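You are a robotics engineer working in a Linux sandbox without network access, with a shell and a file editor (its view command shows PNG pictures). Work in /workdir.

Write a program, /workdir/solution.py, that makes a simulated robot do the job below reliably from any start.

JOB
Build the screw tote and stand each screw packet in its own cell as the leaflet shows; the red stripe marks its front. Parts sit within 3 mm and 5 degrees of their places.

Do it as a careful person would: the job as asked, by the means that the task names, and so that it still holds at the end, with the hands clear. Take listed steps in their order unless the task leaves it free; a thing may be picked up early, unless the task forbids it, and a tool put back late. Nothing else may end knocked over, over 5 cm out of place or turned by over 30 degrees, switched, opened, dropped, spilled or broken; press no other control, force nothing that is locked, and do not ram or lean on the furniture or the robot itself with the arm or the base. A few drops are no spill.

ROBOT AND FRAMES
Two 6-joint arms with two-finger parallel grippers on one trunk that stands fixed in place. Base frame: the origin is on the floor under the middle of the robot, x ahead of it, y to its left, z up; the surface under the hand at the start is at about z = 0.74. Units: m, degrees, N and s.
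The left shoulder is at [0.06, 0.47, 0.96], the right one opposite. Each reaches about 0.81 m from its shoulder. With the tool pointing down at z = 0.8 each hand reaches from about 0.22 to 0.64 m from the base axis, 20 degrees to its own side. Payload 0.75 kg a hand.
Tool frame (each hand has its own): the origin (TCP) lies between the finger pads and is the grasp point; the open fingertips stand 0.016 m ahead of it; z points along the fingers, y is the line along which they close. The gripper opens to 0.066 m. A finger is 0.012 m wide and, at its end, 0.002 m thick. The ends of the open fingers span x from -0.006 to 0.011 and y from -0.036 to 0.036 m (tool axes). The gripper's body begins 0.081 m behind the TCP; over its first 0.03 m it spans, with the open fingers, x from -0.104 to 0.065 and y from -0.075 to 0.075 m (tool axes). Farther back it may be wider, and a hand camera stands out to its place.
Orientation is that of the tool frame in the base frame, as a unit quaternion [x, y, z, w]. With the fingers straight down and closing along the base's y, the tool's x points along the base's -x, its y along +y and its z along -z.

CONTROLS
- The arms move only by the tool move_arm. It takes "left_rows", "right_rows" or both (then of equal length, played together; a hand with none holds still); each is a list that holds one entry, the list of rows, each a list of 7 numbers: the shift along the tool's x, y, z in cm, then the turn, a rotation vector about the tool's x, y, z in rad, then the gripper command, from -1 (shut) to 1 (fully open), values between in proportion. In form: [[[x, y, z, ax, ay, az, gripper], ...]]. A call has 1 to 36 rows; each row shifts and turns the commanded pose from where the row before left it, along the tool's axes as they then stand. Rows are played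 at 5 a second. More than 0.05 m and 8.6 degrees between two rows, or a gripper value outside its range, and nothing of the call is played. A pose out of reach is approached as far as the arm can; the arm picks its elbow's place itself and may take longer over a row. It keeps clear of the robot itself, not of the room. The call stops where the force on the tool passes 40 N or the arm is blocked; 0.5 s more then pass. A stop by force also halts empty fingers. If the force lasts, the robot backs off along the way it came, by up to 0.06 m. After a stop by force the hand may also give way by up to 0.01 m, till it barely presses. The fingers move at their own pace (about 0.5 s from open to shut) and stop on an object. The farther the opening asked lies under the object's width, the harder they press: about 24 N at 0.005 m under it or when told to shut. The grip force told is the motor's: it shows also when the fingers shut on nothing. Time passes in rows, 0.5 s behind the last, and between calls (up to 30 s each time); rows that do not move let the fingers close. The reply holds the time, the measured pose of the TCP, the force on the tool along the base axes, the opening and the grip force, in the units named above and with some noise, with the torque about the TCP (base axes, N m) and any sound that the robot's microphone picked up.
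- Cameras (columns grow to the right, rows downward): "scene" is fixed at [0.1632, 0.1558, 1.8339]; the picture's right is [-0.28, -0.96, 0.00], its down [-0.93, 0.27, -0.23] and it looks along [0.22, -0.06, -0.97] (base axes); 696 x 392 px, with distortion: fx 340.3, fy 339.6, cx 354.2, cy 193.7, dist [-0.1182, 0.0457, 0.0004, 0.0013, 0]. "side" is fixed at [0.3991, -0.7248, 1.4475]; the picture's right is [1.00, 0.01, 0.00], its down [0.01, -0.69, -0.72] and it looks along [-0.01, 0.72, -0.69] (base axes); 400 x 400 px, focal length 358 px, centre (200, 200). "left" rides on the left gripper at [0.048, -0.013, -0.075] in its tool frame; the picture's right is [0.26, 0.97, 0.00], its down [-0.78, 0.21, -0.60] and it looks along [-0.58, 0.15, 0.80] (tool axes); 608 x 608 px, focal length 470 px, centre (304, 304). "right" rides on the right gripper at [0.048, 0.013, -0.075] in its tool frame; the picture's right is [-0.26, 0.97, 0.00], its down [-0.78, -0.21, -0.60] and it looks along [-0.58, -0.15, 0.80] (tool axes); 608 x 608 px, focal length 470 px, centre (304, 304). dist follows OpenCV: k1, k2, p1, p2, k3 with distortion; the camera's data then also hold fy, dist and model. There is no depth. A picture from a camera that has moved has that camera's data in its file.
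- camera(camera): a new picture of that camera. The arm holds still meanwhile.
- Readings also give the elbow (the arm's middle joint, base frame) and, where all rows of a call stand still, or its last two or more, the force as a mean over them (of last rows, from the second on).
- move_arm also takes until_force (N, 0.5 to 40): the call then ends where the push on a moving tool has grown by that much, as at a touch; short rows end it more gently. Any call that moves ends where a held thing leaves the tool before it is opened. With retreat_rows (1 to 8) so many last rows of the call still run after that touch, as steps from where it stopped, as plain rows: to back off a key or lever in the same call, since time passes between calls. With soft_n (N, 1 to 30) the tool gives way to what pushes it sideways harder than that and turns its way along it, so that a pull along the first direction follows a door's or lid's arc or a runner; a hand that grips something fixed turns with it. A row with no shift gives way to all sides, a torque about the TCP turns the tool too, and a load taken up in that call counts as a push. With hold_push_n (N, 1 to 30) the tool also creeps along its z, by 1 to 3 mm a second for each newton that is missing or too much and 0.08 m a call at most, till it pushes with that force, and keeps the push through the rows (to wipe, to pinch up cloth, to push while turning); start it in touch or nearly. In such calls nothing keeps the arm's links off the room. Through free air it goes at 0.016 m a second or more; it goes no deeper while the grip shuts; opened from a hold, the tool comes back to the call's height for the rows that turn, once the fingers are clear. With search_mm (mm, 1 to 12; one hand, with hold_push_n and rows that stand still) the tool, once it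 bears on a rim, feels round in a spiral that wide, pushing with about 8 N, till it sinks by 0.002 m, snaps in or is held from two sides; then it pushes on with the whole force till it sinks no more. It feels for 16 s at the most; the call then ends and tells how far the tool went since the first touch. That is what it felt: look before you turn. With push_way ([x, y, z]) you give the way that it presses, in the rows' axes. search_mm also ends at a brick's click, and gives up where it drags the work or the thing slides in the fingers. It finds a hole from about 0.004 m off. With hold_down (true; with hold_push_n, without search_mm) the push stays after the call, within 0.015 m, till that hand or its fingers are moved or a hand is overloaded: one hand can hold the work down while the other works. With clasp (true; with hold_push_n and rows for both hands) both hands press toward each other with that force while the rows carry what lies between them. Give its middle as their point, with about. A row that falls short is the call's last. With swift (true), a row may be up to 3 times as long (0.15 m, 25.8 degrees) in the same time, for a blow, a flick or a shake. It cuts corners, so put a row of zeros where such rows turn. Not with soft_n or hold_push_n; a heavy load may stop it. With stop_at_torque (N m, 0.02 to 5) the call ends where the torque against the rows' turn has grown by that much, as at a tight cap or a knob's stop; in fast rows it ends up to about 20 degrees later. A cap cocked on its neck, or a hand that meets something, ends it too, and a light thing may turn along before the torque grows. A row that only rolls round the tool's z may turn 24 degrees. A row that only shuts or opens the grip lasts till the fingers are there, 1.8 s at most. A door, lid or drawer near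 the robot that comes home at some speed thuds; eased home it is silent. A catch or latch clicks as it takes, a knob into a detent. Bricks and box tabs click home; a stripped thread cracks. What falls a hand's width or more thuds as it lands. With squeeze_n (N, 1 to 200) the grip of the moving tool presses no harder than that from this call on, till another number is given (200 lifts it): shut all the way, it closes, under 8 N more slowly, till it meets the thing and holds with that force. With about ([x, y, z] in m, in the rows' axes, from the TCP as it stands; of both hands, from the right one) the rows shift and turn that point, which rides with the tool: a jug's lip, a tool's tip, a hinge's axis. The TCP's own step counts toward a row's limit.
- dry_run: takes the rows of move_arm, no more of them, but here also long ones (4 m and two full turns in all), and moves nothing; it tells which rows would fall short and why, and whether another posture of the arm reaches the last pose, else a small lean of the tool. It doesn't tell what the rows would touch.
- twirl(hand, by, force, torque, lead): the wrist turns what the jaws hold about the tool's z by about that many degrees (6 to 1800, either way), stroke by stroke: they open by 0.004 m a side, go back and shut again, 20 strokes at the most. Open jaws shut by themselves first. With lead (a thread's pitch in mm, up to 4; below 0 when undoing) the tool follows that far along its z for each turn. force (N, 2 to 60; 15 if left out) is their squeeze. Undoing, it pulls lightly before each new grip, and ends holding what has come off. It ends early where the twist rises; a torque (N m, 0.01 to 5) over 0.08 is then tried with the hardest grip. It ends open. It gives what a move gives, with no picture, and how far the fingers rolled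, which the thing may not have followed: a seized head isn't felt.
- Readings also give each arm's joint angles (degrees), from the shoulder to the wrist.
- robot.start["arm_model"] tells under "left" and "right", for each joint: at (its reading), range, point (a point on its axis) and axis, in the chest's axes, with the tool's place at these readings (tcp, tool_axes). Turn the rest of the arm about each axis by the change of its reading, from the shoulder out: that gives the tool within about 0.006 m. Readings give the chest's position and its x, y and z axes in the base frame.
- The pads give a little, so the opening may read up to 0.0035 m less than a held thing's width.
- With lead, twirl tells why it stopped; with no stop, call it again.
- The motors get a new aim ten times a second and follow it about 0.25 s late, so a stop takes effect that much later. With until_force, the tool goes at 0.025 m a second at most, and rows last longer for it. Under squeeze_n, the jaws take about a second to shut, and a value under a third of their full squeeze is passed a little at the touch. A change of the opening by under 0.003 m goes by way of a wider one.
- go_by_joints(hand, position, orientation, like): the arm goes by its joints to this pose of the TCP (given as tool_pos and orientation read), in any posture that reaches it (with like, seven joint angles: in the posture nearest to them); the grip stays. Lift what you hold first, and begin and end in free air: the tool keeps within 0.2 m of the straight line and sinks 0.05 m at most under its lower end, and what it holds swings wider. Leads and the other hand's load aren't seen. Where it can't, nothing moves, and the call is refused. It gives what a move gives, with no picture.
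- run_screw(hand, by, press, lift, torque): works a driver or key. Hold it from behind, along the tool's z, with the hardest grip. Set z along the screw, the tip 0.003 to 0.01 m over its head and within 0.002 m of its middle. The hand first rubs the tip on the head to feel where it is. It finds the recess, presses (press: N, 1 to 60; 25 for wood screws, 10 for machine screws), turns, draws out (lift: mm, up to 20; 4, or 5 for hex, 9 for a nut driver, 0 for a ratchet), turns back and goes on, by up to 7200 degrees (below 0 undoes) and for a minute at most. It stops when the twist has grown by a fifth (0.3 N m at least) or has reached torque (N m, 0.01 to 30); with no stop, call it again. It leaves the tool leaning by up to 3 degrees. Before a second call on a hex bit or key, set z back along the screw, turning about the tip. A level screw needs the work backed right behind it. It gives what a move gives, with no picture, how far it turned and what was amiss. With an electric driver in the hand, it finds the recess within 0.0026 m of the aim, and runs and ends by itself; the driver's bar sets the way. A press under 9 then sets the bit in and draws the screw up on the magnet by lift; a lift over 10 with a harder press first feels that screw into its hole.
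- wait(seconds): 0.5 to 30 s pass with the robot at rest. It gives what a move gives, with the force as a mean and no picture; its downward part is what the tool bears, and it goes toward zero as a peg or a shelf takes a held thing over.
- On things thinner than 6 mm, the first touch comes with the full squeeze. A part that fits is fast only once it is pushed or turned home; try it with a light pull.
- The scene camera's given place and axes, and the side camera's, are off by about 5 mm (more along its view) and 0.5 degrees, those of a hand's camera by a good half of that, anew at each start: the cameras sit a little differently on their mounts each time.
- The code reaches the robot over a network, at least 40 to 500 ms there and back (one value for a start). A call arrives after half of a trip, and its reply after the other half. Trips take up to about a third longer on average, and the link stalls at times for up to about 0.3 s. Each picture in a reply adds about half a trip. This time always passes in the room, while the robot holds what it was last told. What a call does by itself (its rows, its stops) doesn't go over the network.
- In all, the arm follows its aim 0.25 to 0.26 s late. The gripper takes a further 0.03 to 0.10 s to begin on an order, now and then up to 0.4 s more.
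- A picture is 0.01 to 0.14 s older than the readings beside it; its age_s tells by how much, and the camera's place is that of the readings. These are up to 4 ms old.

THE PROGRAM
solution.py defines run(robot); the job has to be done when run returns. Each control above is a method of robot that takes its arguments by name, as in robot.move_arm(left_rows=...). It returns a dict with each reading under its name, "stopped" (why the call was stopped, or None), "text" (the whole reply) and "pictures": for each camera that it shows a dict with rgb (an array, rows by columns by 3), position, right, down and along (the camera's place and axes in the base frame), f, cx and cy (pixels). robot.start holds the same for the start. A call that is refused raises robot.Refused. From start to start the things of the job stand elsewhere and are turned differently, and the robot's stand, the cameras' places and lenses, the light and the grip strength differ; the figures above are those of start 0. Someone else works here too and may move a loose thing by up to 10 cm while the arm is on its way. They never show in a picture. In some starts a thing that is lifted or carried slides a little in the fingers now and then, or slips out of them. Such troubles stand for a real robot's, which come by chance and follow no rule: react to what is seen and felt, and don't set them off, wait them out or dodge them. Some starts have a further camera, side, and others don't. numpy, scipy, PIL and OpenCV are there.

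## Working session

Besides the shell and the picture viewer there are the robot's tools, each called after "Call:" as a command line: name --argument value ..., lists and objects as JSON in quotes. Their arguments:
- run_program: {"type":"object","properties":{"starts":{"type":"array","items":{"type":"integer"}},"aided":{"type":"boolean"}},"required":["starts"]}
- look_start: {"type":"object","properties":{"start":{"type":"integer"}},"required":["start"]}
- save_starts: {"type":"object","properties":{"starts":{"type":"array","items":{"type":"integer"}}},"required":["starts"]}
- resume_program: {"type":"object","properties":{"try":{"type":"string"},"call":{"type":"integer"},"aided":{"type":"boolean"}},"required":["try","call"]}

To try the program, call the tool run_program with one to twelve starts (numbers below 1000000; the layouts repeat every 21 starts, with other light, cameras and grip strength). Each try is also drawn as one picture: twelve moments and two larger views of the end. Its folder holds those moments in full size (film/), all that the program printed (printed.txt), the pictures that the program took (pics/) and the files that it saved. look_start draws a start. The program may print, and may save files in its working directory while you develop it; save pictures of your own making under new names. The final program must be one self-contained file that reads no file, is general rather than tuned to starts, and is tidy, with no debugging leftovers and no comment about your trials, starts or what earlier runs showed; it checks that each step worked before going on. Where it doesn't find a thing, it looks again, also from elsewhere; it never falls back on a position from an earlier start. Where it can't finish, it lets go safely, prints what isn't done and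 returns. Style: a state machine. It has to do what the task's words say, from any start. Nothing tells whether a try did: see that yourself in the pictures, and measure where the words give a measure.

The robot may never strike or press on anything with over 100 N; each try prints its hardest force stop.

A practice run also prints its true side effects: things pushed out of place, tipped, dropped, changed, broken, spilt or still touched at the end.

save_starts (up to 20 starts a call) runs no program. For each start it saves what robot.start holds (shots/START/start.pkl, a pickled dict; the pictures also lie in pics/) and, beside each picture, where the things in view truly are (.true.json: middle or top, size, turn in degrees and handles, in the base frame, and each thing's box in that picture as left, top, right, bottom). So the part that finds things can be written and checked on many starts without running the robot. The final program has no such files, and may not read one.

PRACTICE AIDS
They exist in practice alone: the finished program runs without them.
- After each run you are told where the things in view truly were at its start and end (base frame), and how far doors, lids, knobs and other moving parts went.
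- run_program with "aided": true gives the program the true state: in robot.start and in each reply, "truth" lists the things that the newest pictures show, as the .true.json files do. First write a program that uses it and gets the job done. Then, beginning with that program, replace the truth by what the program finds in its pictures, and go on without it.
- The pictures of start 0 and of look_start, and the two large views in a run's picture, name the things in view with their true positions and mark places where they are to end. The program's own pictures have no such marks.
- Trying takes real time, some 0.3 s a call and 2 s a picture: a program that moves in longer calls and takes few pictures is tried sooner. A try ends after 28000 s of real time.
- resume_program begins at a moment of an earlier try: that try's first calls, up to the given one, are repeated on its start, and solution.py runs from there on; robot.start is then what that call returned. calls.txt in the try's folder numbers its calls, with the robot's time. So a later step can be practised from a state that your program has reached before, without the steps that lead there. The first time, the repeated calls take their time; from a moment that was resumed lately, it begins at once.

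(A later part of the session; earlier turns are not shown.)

Call:
run_program --starts '[200005,200006,200008,200009,200010,200011,200014,200021,200023,200024,200028,200037]'

```text
start 200005: the program ran to its end; ended at 2085 s after 1196 calls; force stops 0; side effects: none; picture: runs/030_start200005/film.png
truly, at the start (base frame, m): tote floor middle [0.491, 0.053, 0.749], turned -84.0 degrees; grooved corner post middle [0.43, 0.304, 0.778], turned 85.0 degrees; grooved corner post middle [0.35, 0.122, 0.784], turned -91.0 degrees; grooved corner post middle [0.567, -0.152, 0.778], turned 63.0 degrees; grooved corner post middle [0.396, -0.174, 0.778], turned 82.0 degrees; long side board middle [0.318, 0.406, 0.77], turned -85.0 degrees; short end board middle [0.398, 0.412, 0.77], turned -85.0 degrees; notched divider middle [0.478, 0.418, 0.774], turned -85.0 degrees; cap rail middle [0.261, 0.166, 0.748], turned -92.0 degrees; long side board middle [0.358, 0.409, 0.77], turned -85.0 degrees; short end board middle [0.438, 0.415, 0.77], turned -85.0 degrees; notched divider middle [0.518, 0.421, 0.774], turned -85.0 degrees; cap rail middle [0.297, -0.08, 0.748], turned 31.0 degrees; handle board middle [0.557, 0.425, 0.806], turned -85.0 degrees; red screw packet middle [0.628, -0.131, 0.773], turned 62.0 degrees; yellow screw packet middle [0.488, -0.131, 0.773], turned -52.0 degrees
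truly, at the end (base frame, m): tote floor middle [0.464, 0.016, 0.749], turned -91.0 degrees; grooved corner post middle [0.404, 0.125, 0.782], turned 89.0 degrees; grooved corner post middle [0.528, 0.122, 0.782], turned -1.0 degrees; grooved corner post middle [0.523, -0.092, 0.782], turned -91.0 degrees; grooved corner post middle [0.4, -0.09, 0.782], turned 179.0 degrees; long side board middle [0.402, 0.017, 0.78], turned 89.0 degrees; short end board middle [0.466, 0.124, 0.78], turned -1.0 degrees; notched divider middle [0.465, 0.05, 0.774], turned -1.0 degrees; cap rail middle [0.467, 0.124, 0.811], turned 179.0 degrees; long side board middle [0.526, 0.014, 0.78], turned -91.0 degrees; short end board middle [0.462, -0.091, 0.78], turned -1.0 degrees; notched divider middle [0.463, -0.017, 0.774], turned -1.0 degrees; cap rail middle [0.462, -0.091, 0.811], turned 178.0 degrees; handle board middle [0.465, 0.016, 0.816], turned -91.0 degrees; red screw packet middle [0.437, 0.084, 0.791], turned 88.0 degrees; yellow screw packet middle [0.435, 0.017, 0.791], turned -92.0 degrees
The tote is built and filled.

start 200006: the program ran to its end; ended at 2044 s after 1140 calls; force stops 0; side effects: none; picture: runs/030_start200006/film.png
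truly, at the start (base frame, m): tote floor middle [0.552, -0.067, 0.749], turned -90.0 degrees; grooved corner post middle [0.482, 0.119, 0.778], turned 31.0 degrees; grooved corner post middle [0.41, 0.087, 0.778], turned -75.0 degrees; grooved corner post middle [0.317, 0.006, 0.778], turned 54.0 degrees; grooved corner post middle [0.329, -0.114, 0.778], turned 34.0 degrees; long side board middle [0.373, 0.22, 0.77], turned -86.0 degrees; short end board middle [0.453, 0.226, 0.77], turned -86.0 degrees; notched divider middle [0.533, 0.232, 0.774], turned -86.0 degrees; cap rail middle [0.313, 0.125, 0.748], turned 91.0 degrees; long side board middle [0.413, 0.223, 0.77], turned -86.0 degrees; short end board middle [0.493, 0.229, 0.77], turned -86.0 degrees; notched divider middle [0.573, 0.235, 0.774], turned -86.0 degrees; cap rail middle [0.491, -0.254, 0.748], turned -7.0 degrees; handle board middle [0.613, 0.237, 0.806], turned -86.0 degrees; red screw packet middle [0.539, -0.487, 0.773], turned 47.0 degrees; yellow screw packet middle [0.38, -0.335, 0.773], turned 69.0 degrees
truly, at the end (base frame, m): tote floor middle [0.519, -0.033, 0.749], turned -90.0 degrees; grooved corner post middle [0.456, 0.074, 0.782], turned 90.0 degrees; grooved corner post middle [0.581, -0.14, 0.782], turned -90.0 degrees; grooved corner post middle [0.58, 0.075, 0.782], turned 0.0 degrees; grooved corner post middle [0.457, -0.14, 0.782], turned -180.0 degrees; long side board middle [0.456, -0.034, 0.78], turned 90.0 degrees; short end board middle [0.518, 0.074, 0.78], turned 0.0 degrees; notched divider middle [0.518, 0.0, 0.774], turned 0.0 degrees; cap rail middle [0.519, 0.075, 0.811], turned -180.0 degrees; long side board middle [0.581, -0.034, 0.78],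 turned 90.0 degrees; short end board middle [0.519, -0.14, 0.78], turned 0.0 degrees; notched divider middle [0.519, -0.066, 0.774], turned 0.0 degrees; cap rail middle [0.518, -0.14, 0.811], turned 0.0 degrees; handle board middle [0.519, -0.033, 0.816], turned -90.0 degrees; red screw packet middle [0.491, 0.034, 0.791], turned -90.0 degrees; yellow screw packet middle [0.49, -0.033, 0.791], turned -90.0 degrees
The tote is built and filled.

start 200008: the program ran to its end; ended at 1981 s after 1117 calls; force stops 0; side effects: none; picture: runs/030_start200008/film.png
truly, at the start (base frame, m): tote floor middle [0.473, 0.08, 0.749], turned -89.0 degrees; grooved corner post middle [0.35, 0.133, 0.784], turned -90.0 degrees; grooved corner post middle [0.625, 0.038, 0.778], turned -101.0 degrees; grooved corner post middle [0.389, -0.283, 0.778], turned -3.0 degrees; grooved corner post middle [0.512, -0.101, 0.778], turned -180.0 degrees; long side board middle [0.349, 0.327, 0.77], turned -96.0 degrees; short end board middle [0.429, 0.319, 0.77], turned -96.0 degrees; notched divider middle [0.508, 0.31, 0.774], turned -96.0 degrees; cap rail middle [0.297, 0.209, 0.748], turned -87.0 degrees; long side board middle [0.389, 0.323, 0.77], turned -96.0 degrees; short end board middle [0.469, 0.314, 0.77], turned -96.0 degrees; notched divider middle [0.548, 0.306, 0.774], turned -96.0 degrees; cap rail middle [0.275, -0.003, 0.748], turned 83.0 degrees; handle board middle [0.588, 0.301, 0.806], turned -96.0 degrees; red screw packet middle [0.591, -0.147, 0.773], turned 141.0 degrees; yellow screw packet middle [0.693, -0.304, 0.773], turned -178.0 degrees
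truly, at the end (base frame, m): tote floor middle [0.473, 0.033, 0.749], turned -90.0 degrees; grooved corner post middle [0.534, 0.141, 0.782], turned 0.0 degrees; grooved corner post middle [0.41, 0.14, 0.782], turned 90.0 degrees; grooved corner post middle [0.535, -0.074, 0.782], turned -90.0 degrees; grooved corner post middle [0.411, -0.074, 0.782], turned -180.0 degrees; long side board middle [0.535, 0.033, 0.78], turned -90.0 degrees; short end board middle [0.472, 0.141, 0.78], turned 0.0 degrees; notched divider middle [0.473, 0.066, 0.774], turned 0.0 degrees; cap rail middle [0.472, 0.141, 0.811], turned 0.0 degrees; long side board middle [0.41, 0.032, 0.78], turned 90.0 degrees; short end board middle [0.472, -0.074, 0.78], turned -180.0 degrees; notched divider middle [0.473, 0.0, 0.774], turned -180.0 degrees; cap rail middle [0.472, -0.074, 0.811], turned 0.0 degrees; handle board middle [0.474, 0.033, 0.816], turned -90.0 degrees; red screw packet middle [0.444, 0.101, 0.791], turned 91.0 degrees; yellow screw packet middle [0.445, 0.033, 0.791], turned 90.0 degrees
The tote is built and filled.

start 200009: the program ran to its end; ended at 2147 s after 1153 calls; force stops 0; side effects: tt block was pushed out of place; picture: runs/030_start200009/film.png
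truly, at the start (base frame, m): tote floor middle [0.471, 0.026, 0.749], turned -90.0 degrees; grooved corner post middle [0.397, -0.169, 0.778], turned 76.0 degrees; grooved corner post middle [0.598, 0.01, 0.778], turned 170.0 degrees; grooved corner post middle [0.517, -0.16, 0.778], turned -31.0 degrees; grooved corner post middle [0.371, -0.295, 0.778], turned 5.0 degrees; long side board middle [0.375, 0.277, 0.77], turned -69.0 degrees; short end board middle [0.449, 0.306, 0.77], turned -69.0 degrees; notched divider middle [0.524, 0.334, 0.774], turned -69.0 degrees; cap rail middle [0.284, 0.176, 0.748], turned -77.0 degrees; long side board middle [0.412, 0.291, 0.77], turned -69.0 degrees; short end board middle [0.487, 0.32, 0.77], turned -69.0 degrees; notched divider middle [0.561, 0.349, 0.774], turned -69.0 degrees; cap rail middle [0.278, -0.092, 0.748], turned -75.0 degrees; handle board middle [0.599, 0.363, 0.806], turned -69.0 degrees; red screw packet middle [0.414, -0.233, 0.773], turned 111.0 degrees; yellow screw packet middle [0.316, -0.398, 0.773], turned -144.0 degrees
truly, at the end (base frame, m): tote floor middle [0.469, 0.003, 0.749], turned -90.0 degrees; grooved corner post middle [0.407, -0.103, 0.782], turned -180.0 degrees; grooved corner post middle [0.407, 0.111, 0.782], turned 90.0 degrees; grooved corner post middle [0.531, -0.104, 0.782], turned -90.0 degrees; grooved corner post middle [0.531, 0.111, 0.782], turned 0.0 degrees; long side board middle [0.407, 0.004, 0.78], turned 90.0 degrees; short end board middle [0.468, 0.111, 0.78], turned 0.0 degrees; notched divider middle [0.469, 0.036, 0.774], turned 0.0 degrees; cap rail middle [0.469, 0.111, 0.811], turned 1.0 degrees; long side board middle [0.531, 0.004, 0.78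], turned 90.0 degrees; short end board middle [0.468, -0.104, 0.78], turned 0.0 degrees; notched divider middle [0.47, -0.03, 0.774], turned 0.0 degrees; cap rail middle [0.468, -0.104, 0.811], turned 180.0 degrees; handle board middle [0.47, 0.003, 0.816], turned -90.0 degrees; red screw packet middle [0.44, 0.07, 0.791], turned -89.0 degrees; yellow screw packet middle [0.44, 0.003, 0.791], turned 90.0 degrees

start 200010: the program ran to its end; ended at 1863 s after 1096 calls; force stops 0; side effects: none; picture: runs/030_start200010/film.png
truly, at the start (base frame, m): tote floor middle [0.533, 0.023, 0.749], turned -96.0 degrees; grooved corner post middle [0.488, 0.465, 0.778], turned 68.0 degrees; grooved corner post middle [0.527, -0.238, 0.778], turned 162.0 degrees; grooved corner post middle [0.51, 0.216, 0.778], turned 160.0 degrees; grooved corner post middle [0.378, -0.37, 0.778], turned -31.0 degrees; long side board middle [0.326, 0.323, 0.77], turned -91.0 degrees; short end board middle [0.406, 0.321, 0.77], turned -91.0 degrees; notched divider middle [0.486, 0.319, 0.774], turned -91.0 degrees; cap rail middle [0.273, 0.17, 0.748], turned 87.0 degrees; long side board middle [0.366, 0.322, 0.77], turned -91.0 degrees; short end board middle [0.446, 0.32, 0.77], turned -91.0 degrees; notched divider middle [0.526, 0.318, 0.774], turned -91.0 degrees; cap rail middle [0.274, -0.052, 0.748], turned -96.0 degrees; handle board middle [0.566, 0.317, 0.806], turned -91.0 degrees; red screw packet middle [0.361, -0.224, 0.773], turned 65.0 degrees; yellow screw packet middle [0.364, -0.308, 0.773], turned -175.0 degrees
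truly, at the end (base frame, m): tote floor middle [0.469, 0.018, 0.749], turned -92.0 degrees; grooved corner post middle [0.536, 0.123, 0.782], turned -2.0 degrees; grooved corner post middle [0.402, -0.086, 0.782], turned 178.0 degrees; grooved corner post middle [0.412, 0.128, 0.782], turned 88.0 degrees; grooved corner post middle [0.526, -0.092, 0.782], turned -92.0 degrees; long side board middle [0.531, 0.015, 0.78], turned -93.0 degrees; short end board middle [0.473, 0.125, 0.78], turned -2.0 degrees; notched divider middle [0.471, 0.051, 0.774], turned -2.0 degrees; cap rail middle [0.474, 0.126, 0.811], turned 178.0 degrees; long side board middle [0.407, 0.02, 0.78], turned 87.0 degrees; short end board middle [0.464, -0.089, 0.78], turned -2.0 degrees; notched divider middle [0.468, -0.015, 0.774], turned -3.0 degrees; cap rail middle [0.464, -0.089, 0.811], turned -3.0 degrees; handle board middle [0.47, 0.018, 0.816], turned -92.0 degrees; red screw packet middle [0.444, 0.085, 0.791], turned -93.0 degrees; yellow screw packet middle [0.442, 0.02, 0.791], turned 88.0 degrees
The tote is built and filled.

start 200011: the program ran to its end; ended at 2168 s after 1134 calls; force stops 0; side effects: none; picture: runs/030_start200011/film.png
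truly, at the start (base frame, m): tote floor middle [0.497, -0.048, 0.749], turned -85.0 degrees; grooved corner post middle [0.338, 0.119, 0.778], turned 69.0 degrees; grooved corner post middle [0.275, -0.214, 0.778], turned -169.0 degrees; grooved corner post middle [0.614, -0.248, 0.778], turned -134.0 degrees; grooved corner post middle [0.698, -0.246, 0.778], turned 49.0 degrees; long side board middle [0.361, 0.258, 0.77], turned -95.0 degrees; short end board middle [0.441, 0.251, 0.77], turned -95.0 degrees; notched divider middle [0.52, 0.244, 0.774], turned -95.0 degrees; cap rail middle [0.285, 0.154, 0.748], turned 93.0 degrees; long side board middle [0.401, 0.255, 0.77], turned -95.0 degrees; short end board middle [0.48, 0.248, 0.77], turned -95.0 degrees; notched divider middle [0.56, 0.24, 0.774], turned -95.0 degrees; cap rail middle [0.282, -0.095, 0.748], turned -99.0 degrees; handle board middle [0.6, 0.237, 0.806], turned -95.0 degrees; red screw packet middle [0.526, -0.359, 0.773], turned -122.0 degrees; yellow screw packet middle [0.354, -0.484, 0.773], turned -178.0 degrees
truly, at the end (base frame, m): tote floor middle [0.468, -0.014, 0.749], turned -92.0 degrees; grooved corner post middle [0.409, 0.095, 0.782], turned 88.0 degrees; grooved corner post middle [0.403, -0.119, 0.782], turned 179.0 degrees; grooved corner post middle [0.527, -0.122, 0.782], turned -92.0 degrees; grooved corner post middle [0.533, 0.092, 0.782], turned -2.0 degrees; long side board middle [0.406, -0.011, 0.78], turned 88.0 degrees; short end board middle [0.47, 0.093, 0.78], turned -2.0 degrees; notched divider middle [0.469, 0.019, 0.774], turned -2.0 degrees; cap rail middle [0.471, 0.093, 0.811], turned 179.0 degrees; long side board middle [0.53, -0.015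, 0.78], turned 88.0 degrees; short end board middle [0.464, -0.12, 0.78], turned -2.0 degrees; notched divider middle [0.467, -0.047, 0.774], turned 178.0 degrees; cap rail middle [0.465, -0.121, 0.811], turned -1.0 degrees; handle board middle [0.469, -0.013, 0.816], turned -91.0 degrees; red screw packet middle [0.441, 0.054, 0.791], turned 89.0 degrees; yellow screw packet middle [0.44, -0.013, 0.791], turned -92.0 degrees
The tote is built and filled.

start 200014: the program ran to its end; ended at 2565 s after 1207 calls; force stops 0; side effects: tt cap1 on the floor; picture: runs/030_start200014/film.png
truly, at the start (base frame, m): tote floor middle [0.578, 0.113, 0.749], turned -101.0 degrees; grooved corner post middle [0.384, -0.053, 0.778], turned -92.0 degrees; grooved corner post middle [0.392, 0.26, 0.778], turned -41.0 degrees; grooved corner post middle [0.344, -0.245, 0.778], turned 163.0 degrees; grooved corner post middle [0.398, 0.027, 0.784], turned -89.0 degrees; long side board middle [0.401, 0.446, 0.77], turned -97.0 degrees; short end board middle [0.48, 0.437, 0.77], turned -97.0 degrees; notched divider middle [0.56, 0.427, 0.774], turned -97.0 degrees; cap rail middle [0.318, 0.18, 0.748], turned 110.0 degrees; long side board middle [0.44, 0.441, 0.77], turned -97.0 degrees; short end board middle [0.52, 0.432, 0.77], turned -97.0 degrees; notched divider middle [0.599, 0.423, 0.774], turned -97.0 degrees; cap rail middle [0.327, -0.026, 0.748], turned -106.0 degrees; handle board middle [0.639, 0.418, 0.806], turned -97.0 degrees; red screw packet middle [0.441, -0.25, 0.773], turned -14.0 degrees; yellow screw packet middle [0.615, -0.264, 0.773], turned 159.0 degrees
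truly, at the end (base frame, m): tote floor middle [0.35, 0.037, 0.749], turned -90.0 degrees; grooved corner post middle [0.413, -0.07, 0.782], turned -89.0 degrees; grooved corner post middle [0.412, 0.144, 0.782], turned 0.0 degrees; grooved corner post middle [0.289, -0.071, 0.782], turned -180.0 degrees; grooved corner post middle [0.288, 0.143, 0.782], turned 90.0 degrees; long side board middle [0.288, 0.036, 0.78], turned -90.0 degrees; short end board middle [0.35, 0.144, 0.78], turned 1.0 degrees; notched divider middle [0.35, 0.07, 0.774], turned 0.0 degrees; cap rail middle [0.35, 0.143, 0.811], turned 0.0 degrees; long side board middle [0.412, 0.037, 0.78], turned -90.0 degrees; short end board middle [0.351, -0.071, 0.78], turned -180.0 degrees; notched divider middle [0.351, 0.004, 0.774], turned -180.0 degrees; cap rail middle [0.319, -0.048, 0.008], turned 39.0 degrees; handle board middle [0.351, 0.037, 0.816], turned -90.0 degrees; red screw packet middle [0.441, -0.25, 0.773], turned -14.0 degrees; yellow screw packet middle [0.615, -0.264, 0.773], turned 159.0 degrees

start 200021: the program ran to its end; ended at 1878 s after 1013 calls; force stops 0; side effects: none; picture: runs/030_start200021/film.png
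truly, at the start (base frame, m): tote floor middle [0.532, 0.029, 0.749], turned -90.0 degrees; grooved corner post middle [0.323, 0.257, 0.778], turned -120.0 degrees; grooved corner post middle [0.347, -0.202, 0.778], turned 70.0 degrees; grooved corner post middle [0.393, -0.147, 0.778], turned -178.0 degrees; grooved corner post middle [0.539, -0.168, 0.778], turned -57.0 degrees; long side board middle [0.387, 0.274, 0.77], turned -86.0 degrees; short end board middle [0.467, 0.28, 0.77], turned -86.0 degrees; notched divider middle [0.547, 0.285, 0.774], turned -86.0 degrees; cap rail middle [0.314, 0.147, 0.748], turned 98.0 degrees; long side board middle [0.427, 0.277, 0.77], turned -86.0 degrees; short end board middle [0.507, 0.283, 0.77], turned -86.0 degrees; notched divider middle [0.587, 0.288, 0.774], turned -86.0 degrees; cap rail middle [0.315, -0.097, 0.748], turned -83.0 degrees; handle board middle [0.627, 0.291, 0.806], turned -86.0 degrees; red screw packet middle [0.542, -0.26, 0.773], turned -48.0 degrees; yellow screw packet middle [0.468, -0.249, 0.773], turned -98.0 degrees
truly, at the end (base frame, m): tote floor middle [0.521, 0.0, 0.749], turned -92.0 degrees; grooved corner post middle [0.462, 0.108, 0.782], turned 88.0 degrees; grooved corner post middle [0.456, -0.106, 0.782], turned 178.0 degrees; grooved corner post middle [0.586, 0.105, 0.782], turned -2.0 degrees; grooved corner post middle [0.58, -0.11, 0.782], turned -92.0 degrees; long side board middle [0.459, 0.0, 0.78], turned 88.0 degrees; short end board middle [0.524, 0.106, 0.78], turned -1.0 degrees; notched divider middle [0.522, 0.033, 0.774], turned -2.0 degrees; cap rail middle [0.525, 0.107, 0.811], turned 179.0 degrees; long side board middle [0.583, -0.003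, 0.78], turned 89.0 degrees; short end board middle [0.518, -0.108, 0.78], turned 178.0 degrees; notched divider middle [0.52, -0.033, 0.774], turned -2.0 degrees; cap rail middle [0.519, -0.108, 0.811], turned 178.0 degrees; handle board middle [0.522, -0.001, 0.816], turned -92.0 degrees; red screw packet middle [0.495, 0.067, 0.791], turned -92.0 degrees; yellow screw packet middle [0.492, 0.001, 0.791], turned 88.0 degrees
The tote is built and filled.

start 200023: the program ran to its end; ended at 1876 s after 1114 calls; force stops 0; side effects: none; picture: runs/030_start200023/film.png
truly, at the start (base frame, m): tote floor middle [0.534, 0.045, 0.749], turned -91.0 degrees; grooved corner post middle [0.383, 0.209, 0.778], turned -48.0 degrees; grooved corner post middle [0.669, 0.018, 0.778], turned 5.0 degrees; grooved corner post middle [0.411, 0.002, 0.784], turned -89.0 degrees; grooved corner post middle [0.637, -0.116, 0.778], turned -28.0 degrees; long side board middle [0.316, 0.339, 0.77], turned -86.0 degrees; short end board middle [0.395, 0.344, 0.77], turned -86.0 degrees; notched divider middle [0.475, 0.35, 0.774], turned -86.0 degrees; cap rail middle [0.335, 0.078, 0.748], turned -112.0 degrees; long side board middle [0.355, 0.342, 0.77], turned -86.0 degrees; short end board middle [0.435, 0.347, 0.77], turned -86.0 degrees; notched divider middle [0.515, 0.353, 0.774], turned -86.0 degrees; cap rail middle [0.522, -0.21, 0.748], turned 99.0 degrees; handle board middle [0.555, 0.356, 0.806], turned -86.0 degrees; red screw packet middle [0.494, -0.346, 0.773], turned -73.0 degrees; yellow screw packet middle [0.642, -0.221, 0.773], turned 132.0 degrees
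truly, at the end (base frame, m): tote floor middle [0.528, 0.0, 0.749], turned -92.0 degrees; grooved corner post middle [0.469, 0.11, 0.782], turned 88.0 degrees; grooved corner post middle [0.593, 0.106, 0.782], turned -2.0 degrees; grooved corner post middle [0.462, -0.104, 0.782], turned 178.0 degrees; grooved corner post middle [0.586, -0.109, 0.782], turned -92.0 degrees; long side board middle [0.589, -0.002, 0.78], turned 88.0 degrees; short end board middle [0.531, 0.108, 0.78], turned -2.0 degrees; notched divider middle [0.529, 0.033, 0.774], turned -2.0 degrees; cap rail middle [0.531, 0.108, 0.811], turned 178.0 degrees; long side board middle [0.465, 0.003, 0.78], turned -92.0 degrees; short end board middle [0.524, -0.107, 0.78], turned 178.0 degrees; notched divider middle [0.527, -0.033, 0.774], turned -2.0 degrees; cap rail middle [0.525, -0.106, 0.811], turned -2.0 degrees; handle board middle [0.528, 0.0, 0.816], turned -92.0 degrees; red screw packet middle [0.502, 0.068, 0.791], turned -92.0 degrees; yellow screw packet middle [0.499, 0.001, 0.791], turned 88.0 degrees
The tote is built and filled.

start 200024: the program ran to its end; ended at 2324 s after 1146 calls; force stops 0; side effects: none; picture: runs/030_start200024/film.png
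truly, at the start (base frame, m): tote floor middle [0.473, 0.124, 0.749], turned -87.0 degrees; grooved corner post middle [0.599, 0.28, 0.778], turned 161.0 degrees; grooved corner post middle [0.347, 0.182, 0.784], turned -93.0 degrees; grooved corner post middle [0.336, 0.002, 0.778], turned 87.0 degrees; grooved corner post middle [0.348, -0.148, 0.778], turned -101.0 degrees; long side board middle [0.352, 0.42, 0.77], turned -80.0 degrees; short end board middle [0.43, 0.434, 0.77], turned -80.0 degrees; notched divider middle [0.509, 0.447, 0.774], turned -80.0 degrees; cap rail middle [0.278, 0.236, 0.748], turned -100.0 degrees; long side board middle [0.391, 0.427, 0.77], turned -80.0 degrees; short end board middle [0.47, 0.441, 0.77], turned -80.0 degrees; notched divider middle [0.549, 0.454, 0.774], turned -80.0 degrees; cap rail middle [0.269, -0.001, 0.748], turned -90.0 degrees; handle board middle [0.588, 0.461, 0.806], turned -80.0 degrees; red screw packet middle [0.277, -0.183, 0.773], turned -129.0 degrees; yellow screw packet middle [0.388, -0.234, 0.773], turned -149.0 degrees
truly, at the end (base frame, m): tote floor middle [0.333, 0.027, 0.749], turned -90.0 degrees; grooved corner post middle [0.271, 0.134, 0.782], turned 90.0 degrees; grooved corner post middle [0.395, 0.135, 0.782], turned 0.0 degrees; grooved corner post middle [0.396, -0.08, 0.782], turned -90.0 degrees; grooved corner post middle [0.272, -0.08, 0.782], turned -180.0 degrees; long side board middle [0.271, 0.026, 0.78], turned 90.0 degrees; short end board middle [0.333, 0.135, 0.78], turned 0.0 degrees; notched divider middle [0.333, 0.06, 0.774], turned 0.0 degrees; cap rail middle [0.333, 0.135, 0.811], turned -180.0 degrees; long side board middle [0.395, 0.027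, 0.78], turned -90.0 degrees; short end board middle [0.333, -0.08, 0.78], turned -180.0 degrees; notched divider middle [0.334, -0.006, 0.774], turned 0.0 degrees; cap rail middle [0.335, -0.08, 0.811], turned 1.0 degrees; handle board middle [0.334, 0.027, 0.816], turned -90.0 degrees; red screw packet middle [0.304, 0.095, 0.791], turned 90.0 degrees; yellow screw packet middle [0.305, 0.028, 0.791], turned 90.0 degrees

start 200028: the program ran to its end; ended at 2188 s after 1211 calls; force stops 0; side effects: tt block was pushed out of place; picture: runs/030_start200028/film.png
truly, at the start (base frame, m): tote floor middle [0.593, 0.099, 0.749], turned -90.0 degrees; grooved corner post middle [0.713, 0.279, 0.778], turned -13.0 degrees; grooved corner post middle [0.368, 0.326, 0.778], turned 57.0 degrees; grooved corner post middle [0.542, 0.285, 0.778], turned -36.0 degrees; grooved corner post middle [0.454, 0.26, 0.778], turned 174.0 degrees; long side board middle [0.42, 0.408, 0.77], turned -96.0 degrees; short end board middle [0.5, 0.399, 0.77], turned -96.0 degrees; notched divider middle [0.579, 0.391, 0.774], turned -96.0 degrees; cap rail middle [0.364, 0.187, 0.748], turned -70.0 degrees; long side board middle [0.46, 0.403, 0.77], turned -96.0 degrees; short end board middle [0.54, 0.395, 0.77], turned -96.0 degrees; notched divider middle [0.619, 0.386, 0.774], turned -96.0 degrees; cap rail middle [0.399, -0.042, 0.748], turned -88.0 degrees; handle board middle [0.659, 0.382, 0.806], turned -96.0 degrees; red screw packet middle [0.414, -0.186, 0.773], turned 173.0 degrees; yellow screw packet middle [0.502, -0.168, 0.773], turned 12.0 degrees
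truly, at the end (base frame, m): tote floor middle [0.405, 0.026, 0.749], turned -90.0 degrees; grooved corner post middle [0.467, -0.082, 0.782], turned -90.0 degrees; grooved corner post middle [0.343, -0.082, 0.782], turned 180.0 degrees; grooved corner post middle [0.467, 0.133, 0.782], turned 0.0 degrees; grooved corner post middle [0.343, 0.133, 0.782], turned 90.0 degrees; long side board middle [0.467, 0.025, 0.78], turned -90.0 degrees; short end board middle [0.405, 0.133, 0.78], turned 0.0 degrees; notched divider middle [0.404, 0.058, 0.774], turned 0.0 degrees; cap rail middle [0.405, 0.134, 0.811], turned 0.0 degrees; long side board middle [0.343, 0.025, 0.78], turned -90.0 degrees; short end board middle [0.405, -0.081, 0.78], turned 180.0 degrees; notched divider middle [0.404, -0.008, 0.774], turned 180.0 degrees; cap rail middle [0.406, -0.082, 0.811], turned 0.0 degrees; handle board middle [0.405, 0.025, 0.816], turned -90.0 degrees; red screw packet middle [0.377, 0.091, 0.791], turned 90.0 degrees; yellow screw packet middle [0.376, 0.025, 0.791], turned -90.0 degrees

start 200037: the program ran to its end; ended at 1830 s after 1062 calls; force stops 0; side effects: none; picture: runs/030_start200037/film.png
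truly, at the start (base frame, m): tote floor middle [0.44, 0.013, 0.749], turned -92.0 degrees; grooved corner post middle [0.37, 0.188, 0.778], turned 155.0 degrees; grooved corner post middle [0.315, -0.155, 0.778], turned 54.0 degrees; grooved corner post middle [0.561, -0.06, 0.778], turned -36.0 degrees; grooved corner post middle [0.478, -0.268, 0.778], turned 11.0 degrees; long side board middle [0.316, 0.32, 0.77], turned -87.0 degrees; short end board middle [0.396, 0.323, 0.77], turned -87.0 degrees; notched divider middle [0.476, 0.327, 0.774], turned -87.0 degrees; cap rail middle [0.238, 0.223, 0.748], turned -93.0 degrees; long side board middle [0.356, 0.322, 0.77], turned -87.0 degrees; short end board middle [0.436, 0.325, 0.77], turned -87.0 degrees; notched divider middle [0.516, 0.329, 0.774], turned -87.0 degrees; cap rail middle [0.217, -0.145, 0.748], turned -89.0 degrees; handle board middle [0.556, 0.331, 0.806], turned -87.0 degrees; red screw packet middle [0.307, -0.448, 0.773], turned -154.0 degrees; yellow screw packet middle [0.414, -0.401, 0.773], turned -83.0 degrees
truly, at the end (base frame, m): tote floor middle [0.416, 0.018, 0.749], turned -92.0 degrees; grooved corner post middle [0.483, 0.123, 0.782], turned -2.0 degrees; grooved corner post middle [0.35, -0.086, 0.782], turned 178.0 degrees; grooved corner post middle [0.474, -0.091, 0.782], turned -92.0 degrees; grooved corner post middle [0.359, 0.128, 0.782], turned 88.0 degrees; long side board middle [0.354, 0.022, 0.78], turned -92.0 degrees; short end board middle [0.42, 0.125, 0.78], turned -2.0 degrees; notched divider middle [0.417, 0.051, 0.774], turned -2.0 degrees; cap rail middle [0.412, -0.09, 0.811], turned 178.0 degrees; long side board middle [0.478, 0.017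, 0.78], turned -92.0 degrees; short end board middle [0.411, -0.089, 0.78], turned 178.0 degrees; notched divider middle [0.414, -0.015, 0.774], turned -2.0 degrees; cap rail middle [0.421, 0.126, 0.811], turned 178.0 degrees; handle board middle [0.416, 0.019, 0.816], turned -92.0 degrees; red screw packet middle [0.389, 0.086, 0.791], turned 88.0 degrees; yellow screw packet middle [0.388, 0.019, 0.791], turned 88.0 degrees
The tote is built and filled.
```

```bash
cd /workdir && python3 st.py 030 4; for s in 200009 200014 200024 200028; do echo == $s; tail -5 runs/030_start$s/printed.txt | cut -c1-250; done; cat runs/030_*/log.txt | grep TRIAL | awk '{for(i=1;i<=NF;i++) if($i=="TRIAL"){print $(i+1), $(i+2)}}' | sort | uniq -c
```

```text
200005: <138 yellow packet has moved> <185 floor has moved> <196 left arm stopped: stopped in row 4 (left hand): held thing l> <213 fingers have not got floor> posL0/81#5@316 raiR15/105#20@615 <715 left arm stopped: stopped in row 7 (left hand): held thing l> raiL0/121#21@736 bluL15/50#5@978 greR0/90#5@1064 purR0/130#5@1103 [1197 2085] END real 3753
200006: <186 fingers do not get around post> raiR15/65#20@610 raiL0/120#18@712 [1141 2044] END real 3621
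200008: raiR15/97#20@540 raiL0/131#20@636 yelR15/100#5@799 redR15/53#6@893 purR0/87#7@942 greR0/117#6@987 [1118 1981] END real 3639
200009: posL45/42#5@202 shoL30/111#7@455 raiL15/120#22@556 raiR0/138#18@674 oraR0/122#6@777 yelR15/133#5@825 bluL15/46#5@1021 [1154 2147] END real 3806
200010: <115 purple packet has moved> posR0/124#5@237 raiL15/116#22@558 raiR0/127#18@669 oraR0/98#5@777 redR30/94#5@857 [1097 1863] END real 3394
200011: posL0/141#5@214 raiL15/114#18@574 raiR0/74#20@665 oraR0/131#6@782 greR0/97#6@899 bluL15/56#6@1002 [1135 2168] END real 3685
200014: <55 post not where it was seen> <94 post has moved> <103 post not where it was seen> <151 not found: post> ! <282 fingers do not get around rail> <297 rail not where it was seen> <415 not found: rail> !! !! !! ! raiL15/135#18@1048 <1172 not found: rail> ! [1208 2564] END real 3851
200021: raiR15/141#19@519 raiL0/117#18@599 greR0/104#5@828 [1014 1878] END real 3276
200023: <104 blue packet has moved> shoL30/95#6@464 raiR15/76#18@555 raiL15/101#20@643 yelR15/42#5@762 greR0/115#5@845 [1115 1876] END real 3422
200024: lonL0/131#12@372 raiR15/84#18@589 raiL0/117#18@679 <819 right arm stopped: stopped in row 1 (right hand): held thing> <855 orange packet has moved> oraL15/40#5@878 <928 right arm stopped: stopped in row 9 (right hand): held thing> bluL15/51#7@1004 [1147 2324] END real 3822
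200028: posL0/78#5@195 posL30/45#6@265 lonL0/110#6@384 shoL30/83#6@489 raiR15/88#22@583 raiL15/77#18@702 <846 fingers have not got orange packet> <861 orange packet not where it was seen> bluL0/98#5@1116 [1212 2188] END real 3802
200037: raiL15/120#18@534 raiL15/57#22@628 bluL15/51#6@843 [1063 1830] END real 3346
== 200009
== 200014
== 200024
== 200028
      5 dir False
     41 dir True
     11 long False
     35 long True
      8 peck False
     15 peck True
      3 tilt False
     43 tilt True
```

```bash
cd /workdir && cat src/i_job.py
```

```text
# ---------------------------------------------------------------------------------------------
# The job
# ---------------------------------------------------------------------------------------------

MOST_SETBACKS, MOST_ROUNDS = 10, 30     # without headway


class Seat:
    """A place on the tote's floor, the step that fills it and the height from which it guides its part."""

    def __init__(self, step, shape, place, degrees, entry):
        self.step, self.shape, self.entry = step, shape, entry * MM
        self.local = shift(np.array(place) * MM) @ about(2, degrees * DEG)
        self.thing = None
        self.mended = 0

    def misfit(self):
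        """How far the part is off its place, as a share of what the job allows."""
        middle = shift(self.shape.middle)
        error = offset(self.local @ middle, self.thing.local @ middle)
        return max(norm(error[:3]) / (3 * MM), norm(error[3:]) / (5 * DEG))


def frame_seats():
    seats = [Seat(2, POST, (x * POST_X, y * POST_Y, 0), 90 * i, TENON)
             for i, (x, y) in enumerate(((-1, -1), (1, -1), (1, 1), (-1, 1)))]
    for side in (-1, 1):
        seats += [Seat(3, DIVIDER, (side * SLOT_X, 0, -SLOT_DEPTH), 90, SLOT_DEPTH),
                  Seat(4, SHORT_WALL, (side * POST_X, 0, 0), 90, POST_TOP),
                  Seat(4, LONG_WALL, (0, side * POST_Y, 0), 0, POST_TOP),
                  Seat(6, RAIL, (side * POST_X, 0, POST_TOP), 90, PEG_TOP - POST_TOP)]
    return seats + [Seat(5, HANDLE, (0, 0, 0), 0, 44)]


def read_plan(view):
    """The cell (column, row) of each colour in the leaflet's view from above, or None.
    Row -1 is next to the red stripe."""
    def patches(colour):
        mask = cv2.morphologyEx(view.tint(colour).astype(np.uint8), cv2.MORPH_OPEN, np.ones((4, 4), np.uint8))
        _, _, stats, middles = cv2.connectedComponentsWithStats(mask)
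        return sorted((p for p in zip(stats[1:, 4], middles[1:]) if 60 < p[0] < 6000), key=lambda p: -p[0])[:6]

    cells, known, options = grid((-1, 0, 1), (-1, 1), [1]), ('red', 'green', 'blue', 'purple'), []
    for four in itertools.product(*map(patches, known)):
        areas, middles = np.array([p[0] for p in four]), np.array([p[1] for p in four])
        if areas.max() > 2 * areas.min() or np.ptp(middles, axis=0).max() > 5 * math.sqrt(areas.mean()):
            continue
        for order in map(list, itertools.permutations(range(6), 4)):
            lattice = np.linalg.lstsq(cells[order], middles, None)[0]
            error = np.abs(cells[order] @ lattice - middles).max() / math.sqrt(areas.mean())
            stripe = view.tint('red')[view.index(grid((-.5, 0, .5), np.linspace(-3, -2.3, 8), [1]) @ lattice)]
            size = -np.linalg.det(lattice[:2]) / areas.mean()
            if error < .12 and .6 < size < 1.5 and stripe.reshape(3, 8).any(1).all():
                rest = sorted(set(range(6)) - set(order), key=lambda i: view.hue[view.index(cells[i] @ lattice)])
                orange, yellow = (view.hue[view.index(cells[i] @ lattice)] for i in rest)
                if view.shows(cells @ lattice).all() and 10 < orange < 35 < yellow < 70:
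                    options.append((error, dict(zip(known + ('orange', 'yellow'), cells[order + rest, :2].tolist()))))
    return min(options, key=lambda option: option[0])[1] if options else None


class Job:
    """The state machine. Each state is a method that returns the next one."""

    def __init__(self, robot):
        self.room = Room(robot)
        self.hands = Hands(self.room)
        self.planner = self.hands.planner
        self.seats = frame_seats()
        self.holder_home = self.sites = None
        self.thing = self.move = self.goals = None
        self.calibrated = self.plan_read = self.stock_taken = self.floor_near = self.unverified = self.abandoned = False
        self.setbacks = self.rounds = 0     # since the last headway
        self.milestones = set()
        self.state = self.survey

    def run(self):
        while self.state:
            try:
                self.state = self.state()
            except (Trouble, self.room.robot.Refused) as trouble:
                print(f'Setback: {trouble}.')
                self.state = self.after_setback(trouble)

    def after_setback(self, trouble):
        self.setbacks += 1
        self.planner.whim = .5 * (self.setbacks - 1)
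        if self.setbacks > MOST_SETBACKS:
            if self.abandoned:
                return self.finish
            self.abandoned = True
            self.headway('abandoned')
        elif isinstance(trouble, Ungraspable):
            return self.dislodge
        return self.recover

    def headway(self, milestone):
        if milestone not in self.milestones:
            self.milestones.add(milestone)
            self.setbacks = self.rounds = self.planner.whim = 0
            self.planner.misses.clear()

    @property
    def due(self):
        """The open seats of the leaflet's first unfinished step."""
        open_seats = [seat for seat in self.seats if not seat.thing]
        return [seat for seat in open_seats if seat.step == min(seat.step for seat in open_seats)]

    def decide(self):
        room = self.room
        self.rounds += 1
        if self.rounds > MOST_ROUNDS:
            raise Trouble('the work makes no headway')
        if self.abandoned:
            return self.tidy
        if not self.calibrated:
            return self.calibrate if room.floor.found else self.survey
        if not self.plan_read:
            return self.read_leaflet
        if not self.stock_taken:
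            return self.take_stock
        if not room.floor.found:
            return self.search
        if self.unverified:
            return self.verify
        if not self.due:
            return self.tidy
        return self.choose if self.floor_near else self.make_room

    def survey(self):
        room = self.room
        for arm in room.arms:
            self.hands.park(arm, wide=True)
        view = room.overview()
        if not room.leaflet:
            room.map_table(view)
        for thing in room.things:
            if not thing.found and not thing.parent and room.discover(view, thing) and thing in (room.floor, room.rack):
                room.follow(view, room.family(thing))
        if not (room.floor.found or self.calibrated):
            raise Trouble('the floor of the tote is not in view')
        return self.decide

    def calibrate(self):
        for arm in self.room.arms:
            self.hands.park(arm.other)
            self.hands.calibrate(arm)
        self.calibrated = True
        return self.decide

    def read_leaflet(self):
        shape, pose = self.room.leaflet
        points = carry(pose, grid(shape.boxes[0, 1, 0] * np.array([.25, .45, .65]), [-.004], (.04, .08)))
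        seen = []

        def dislike(sight, _):
            return 4 * (1 - sight @ rotate(pose, unit(Y - .6 * Z))) + 2 * staleness(sight, seen, 8)

        for _ in range(5):
            view = self.hands.look_at(self.room.arms, points, .27, dislike)
            seen.append(unit(points.mean(0) - view.frame.pose[:3, 3]))
            self.room.track(view)
            plan = read_plan(view)
            if plan:
                # The middle cells come first, while the fingers still have room beside them.
                self.seats += [Seat(7 + abs(column), PACKETS[colour], (column * CELL_X, row * CELL_Y, 0), 0, 62)
                               for colour, (column, row) in plan.items()]
                self.plan_read = True
                return self.decide
        raise Trouble('the plan on the leaflet cannot be read')

    def take_stock(self):
        """Makes sure of every thing from close by, before the hands go down among them."""
        room = self.room
        unseen = [thing for thing in room.present if not (thing.checked or thing.parent)]
        if unseen:
            self.hands.inspect(max(unseen, key=lambda thing: thing.middle[1]))
            return self.decide
        self.stock_taken = True
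        self.headway('stock')
        return self.decide if room.present == room.things else self.search

    def search(self):
        """Looks for what is missing: from overhead, then with the hands' cameras all over the table."""
        room = self.room
        missing = [thing for thing in room.things if not thing.found and not thing.parent]
        spots = [thing.middle * [1, 1, 0] + TABLE_Z * Z for thing in missing if thing.astray]
        middle_of_front = np.array([room.table[0, 0], room.table[:, 1].mean(), TABLE_Z])
        spots += list(middle_of_front + grid((.1, .33), np.linspace(-.5, .5, 5), [0]))
        self.survey()
        for spot in spots:
            for thing in missing:
                if thing.found:
                    with contextlib.suppress(Missing):
                        self.hands.inspect(thing)
            if all(thing.found for thing in missing):
                return self.decide
            view = self.hands.look_at(room.arms, spot + grid((-.08, 0, .08), (-.08, 0, .08), [.02]), .3,
                                      lambda sight, _: 4 * (1 + sight[:, 2]))
            room.track(view)
            for thing in missing:
                if not thing.found:
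                    room.discover(view, thing)
        room.phantoms.clear()
        raise Trouble('not found: ' + ', '.join(thing.name for thing in missing if not thing.checked))

    def awkwardness(self, site):
        """How hard it is for the arms to fill the seats of a floor at this site."""
        total = 0
        for seat in self.seats:
            shape = seat.shape
            parts = [thing.pose for thing in self.room.things if thing.shape is shape]
            costs = self.planner.ease(shape, np.array(parts))
            costs += self.planner.ease(shape, site @ seat.local @ shape.symmetries).min(0)
            total += min(costs.min(), 8 if shape in BOARDS else 4)
            if shape.loose:      # beside the handle, only a hand that points straight down has room
                span = min(norm((site @ seat.local)[:2, 3] - arm.base.pose[:2, 3]) for arm in self.room.arms)
                total += 500 * max(span - .575, 0)
        return total

    def floor_routes(self):
        """Lists of stops that lead the floor toward a site between the arms, the best first."""
        start = self.room.floor.pose
        if self.sites is None:
            places = grid([max(.338, self.room.table[0, 0] + .078)], np.arange(-.12, .121, .01), [start[2, 3]])
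            self.sites = sorted(shift(places) @ about(2, math.copysign(math.pi / 2, heading(start))),
                                key=lambda site: self.awkwardness(site) + 40 * abs(site[1, 3]))
        costs = self.planner.ease(FLOOR, start[None]).reshape(2, -1).min(0)
        pinches = carry(grasps(FLOOR).poses[np.argsort(costs)], PINCH) * [1, 1, 0]
        for corner in itertools.takewhile(lambda pinch: norm(pinch) > .1, pinches):     # the slots are out of reach
            yield [start @ shift(.05 * unit(corner))]
        for site in self.sites:
            yield [site]
            yield [shift((start - site)[0, 3] * .8 * X) @ site, site]

    def floor_way(self):
        """The stops of the best route that keeps the floor clear of the rack, and the poses that it sweeps."""
        start, rack = self.room.floor.pose, Solids.of(self.room.family(self.room.rack))
        for stops in self.floor_routes():
            swept = np.concatenate([a @ motion(np.linspace(0, 1, 9)[1:, None] * offset(a, b))
                                    for a, b in itertools.pairwise([start, *stops])])
            gaps = [rack.distance(carry(pose, FLOOR.edges[:, 0])).min() for pose in (start, *swept)]
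            if gaps[-1] > .03 and min(gaps) > min(gaps[0] - .003, .02):
                return stops, swept
        raise Trouble('there is no site for the tote between the arms')

    def make_room(self):
        """Draws the floor to a site where both hands reach every seat. First sets aside what stands
        in its way or on top of something else."""
        room = self.room
        if self.holder_home is None and room.holder.found:
            self.holder_home = room.holder.pose
        self.hands.inspect(room.floor)
        room.review()
        stops, swept = self.floor_way()
        reserved = [(FLOOR, pose) for pose in swept]
        way, site = Solids(reserved[2:]), Solids(reserved[-1:])
        for thing in room.small[::-1] + [room.holder]:
            points = carry(thing.pose, thing.shape.edges[:, 0]) * [1, 1, 0] + TABLE_Z * Z
            in_way = way.distance(points).min() < .015 or site.distance(points).min() < .03
            if thing.found and (in_way or not room.on_table(thing)):
                self.hands.inspect(thing)
                goals, costs = self.planner.places(thing, [level(thing.pose)], reserved, lambda spots: (
                    norm(spots - thing.middle, axis=1) + 10 * (.12 - site.distance(spots, .12)) +
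                    10 * self.planner.remoteness(spots)), 30)
                self.thing, self.goals = thing, None
                self.move = self.planner.carry(thing, goals, costs, reserved=reserved)
                return self.pick
        self.hands.drag_floor(stops)
        if any(site is stops[-1] for site in self.sites) and norm(offset(stops[-1], room.floor.pose)[:3]) < .015:
            self.floor_near = True
            self.headway('floor')
        return self.decide

    def choose(self):
        """Picks the next part in the leaflet's order and plans its move."""
        room = self.room
        due = self.due
        room.review()
        loose = [thing for thing in room.present if not thing.seat and any(seat.shape is thing.shape for seat in due)]
        if len(loose) < len(due) and not (loose and self.setbacks > 2):
            return self.search
        thing = self.thing if self.thing in loose else min(loose, key=lambda t: norm(t.middle - room.floor.middle))
        self.hands.inspect(room.floor)
        self.hands.inspect(thing)
        self.goals = [seat for seat in due if seat.shape is thing.shape]
        goals = np.concatenate([room.floor.pose @ seat.local @ thing.shape.symmetries for seat in self.goals])
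        self.thing, rise = thing, self.goals[0].entry + .015
        plans = [functools.partial(self.planner.carry, direct=thing.shape in BOARDS), self.planner.relay,
                 self.planner.carry]
        *plans, last_plan = plans[::-1 if self.setbacks > 5 else 1]
        for plan in plans:
            with contextlib.suppress(Trouble):
                self.move = plan(thing, goals, rise=rise)
                return self.pick
        self.move = last_plan(thing, goals, rise=rise)
        return self.pick

    def dislodge(self):
        """Has a thing that cannot be gripped looked at anew; every other time it is first pushed free."""
        self.thing.astray, self.thing.checked = True, False
        if self.setbacks % 2 == 0:
            self.hands.shove(self.thing)
        return self.decide

    def pick(self):
        self.hands.pick(self.thing, self.move)
        if self.thing.seat:
            self.thing.seat.thing = self.thing.seat = None
        return self.carry_on

    def carry_on(self):
        if self.move.onward:
            return self.hand_over
        return self.insert if self.goals and self.move.final else self.set_down

    def hand_over(self):
        giver = self.move.arm
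        self.hands.lift(giver)
        self.hands.take_over(self.move.onward)
        self.move = self.move.onward
        self.hands.withdraw(giver)
        return self.carry_on

    def set_down(self):
        self.hands.lift(self.move.arm)
        self.hands.put(self.move)
        return self.decide

    def regrip(self):
        self.hands.lift(self.move.arm)
        self.hands.regrip(self.move)
        return self.insert

    def insert(self):
        floor, thing, move = self.room.floor, self.thing, self.move
        target = carry(inverse(floor.pose) @ move.target, thing.shape.middle)
        seat = min(self.goals, key=lambda seat: norm(seat.local[:2, 3] - target[:2]))
        place = floor.pose @ seat.local
        symmetry = inverse(thing.shape.nearest(place, move.target)) @ place
        thing.relabel(symmetry)
        self.move = move._replace(grasp=inverse(symmetry) @ move.grasp, target=place)
        Insertion(self.hands, self.move, seat).run()
        self.unverified = all(other.step != seat.step for other in self.due)
        self.headway((sum(not seat.thing for seat in self.seats), sum(seat.mended for seat in self.seats)))
        return self.decide

    def verify(self):
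        """Looks the tote over after each of the leaflet's steps, and mends what is off its place."""
        room = self.room
        self.hands.inspect(room.floor)
        views = self.hands.look_over_tote()
        for seat in self.seats:
            if seat.thing and not room.audit(views, seat.thing):
                room.lose(seat.thing)
                seat.thing.seat = seat.thing = None
        for seat in sorted(self.seats, key=lambda seat: seat.step):
            if seat.thing and seat.mended < 3 and seat.misfit() > (.65 if seat.shape.loose else .85) + .1 * seat.mended:
                seat.mended += 1
                self.thing, self.goals, place = seat.thing, [seat], room.floor.pose @ seat.local
                with contextlib.suppress(Trouble):
                    self.move = self.planner.carry(seat.thing, place[None], rise=.005, direct=True)
                    return self.pick
        self.unverified = False
        return self.decide

    def recover(self):
        """Empties the hands after a setback and takes them clear."""
        room = self.room
        self.stock_taken &= self.setbacks > 3
        for arm in sorted(room.arms, key=lambda arm: bool(arm.held)):
            thing = arm.held
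            if thing and len(room.family(room.floor)) > 1 and norm(thing.middle - room.floor.middle) < .2:
                self.unverified = True
            if thing and arm.width < .5 * self.move.width:
                thing.attach(None)
                thing.astray, thing.checked, arm.held = True, False, None
            elif thing is room.floor:
                self.hands.let_go(arm, opening(FLOOR, self.move.width))
                room.rest(thing)
                thing.checked = False
            elif thing and thing.shape in BOARDS and self.move.final and self.setbacks % 3:
                return self.regrip      # a board that is let go on its edge may fall flat
            elif thing:
                self.move = self.planner.aside(self.move)
                return self.set_down
            if self.planner.gap(arm, arm.joints, arm.width, room.solids([thing])) < .012:
                arm.set_grip(max(arm.grip, min(arm.width + .008, OPEN)))
                self.hands.back_off(arm)
            if arm.other.held and self.planner.apart(arm, arm.joints) < .06:
                self.hands.park(arm)
        return self.decide

    def tidy(self):
        """Puts the posts' holder back where it stood, and first pushes the tote off that place."""
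        room, holder, home = self.room, self.room.holder, self.holder_home
        if home is None:
            return self.finish
        if not (holder.found and room.floor.found):
            return self.search
        self.hands.inspect(holder)
        if np.all(np.abs(offset(home, holder.pose)) < spread(28, 15)):
            return self.finish
        self.hands.inspect(room.floor)
        shifts = grid((-.018, 0, .018), (-.018, 0, .018), [0])
        goals, tote = shift(shifts) @ home, room.family(room.floor)
        outlines = carry(goals, HOLDER.edges[:, 0])

        def gaps(solids, way=0):
            return solids.distance(outlines - way).min(1)

        free = (gaps(room.solids([holder, *tote])) > .004) & (room.inside_table(outlines).min(1) > 0)
        if (free & (gaps(Solids.of(tote)) > .018)).any():
            free &= gaps(Solids.of(tote)) > .018
            self.thing, self.goals = holder, None
            self.move = self.planner.carry(holder, goals[free], 50 * norm(shifts[free], axis=1))
            return self.pick
        others, rim = room.solids(tote), carry(room.floor.pose, FLOOR.edges[:, 0])
        pushes = sorted(grid(np.arange(.02, .3, .01), np.arange(-30, 31, 10) * DEG),
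                        key=lambda push: push[0] + .2 * abs(push[1]))
        for (behind, ahead), (length, angle) in itertools.product(((.04, .03), (.025, .015), (.02, .003)), pushes):
            way = length * rotate(about(2, angle), X)
            if ((free & (gaps(Solids.of(tote[:1]), way) > behind)).any() and
                    min(others.distance(rim + share * way).min() for share in (.25, .5, .75, 1)) > ahead):
                self.unverified = True
                self.hands.push_tote(way / math.ceil(length / .11))
                return self.decide
        raise Trouble('there is no room to put the holder back')

    def finish(self):
        """Lets go, takes the hands clear and tells what is not done."""
        for arm in self.room.arms:
            with contextlib.suppress(Trouble, self.room.robot.Refused):
                if arm.held:
                    self.hands.lower_and_let_go(arm)
                self.hands.park(arm)
        undone = [seat.shape.name for seat in self.seats if not seat.thing or seat.misfit() > 1.2]
        if not self.plan_read:
            undone.append('packets')
        if self.holder_home is not None and norm(offset(self.holder_home, self.room.holder.pose)[:3]) > .045:
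            undone.append('holder of the posts')
        print('Not done, not in place: ' + ', '.join(undone) if undone else 'The tote is built and filled.')
        return None


def run(robot):
    Job(robot).run()
```

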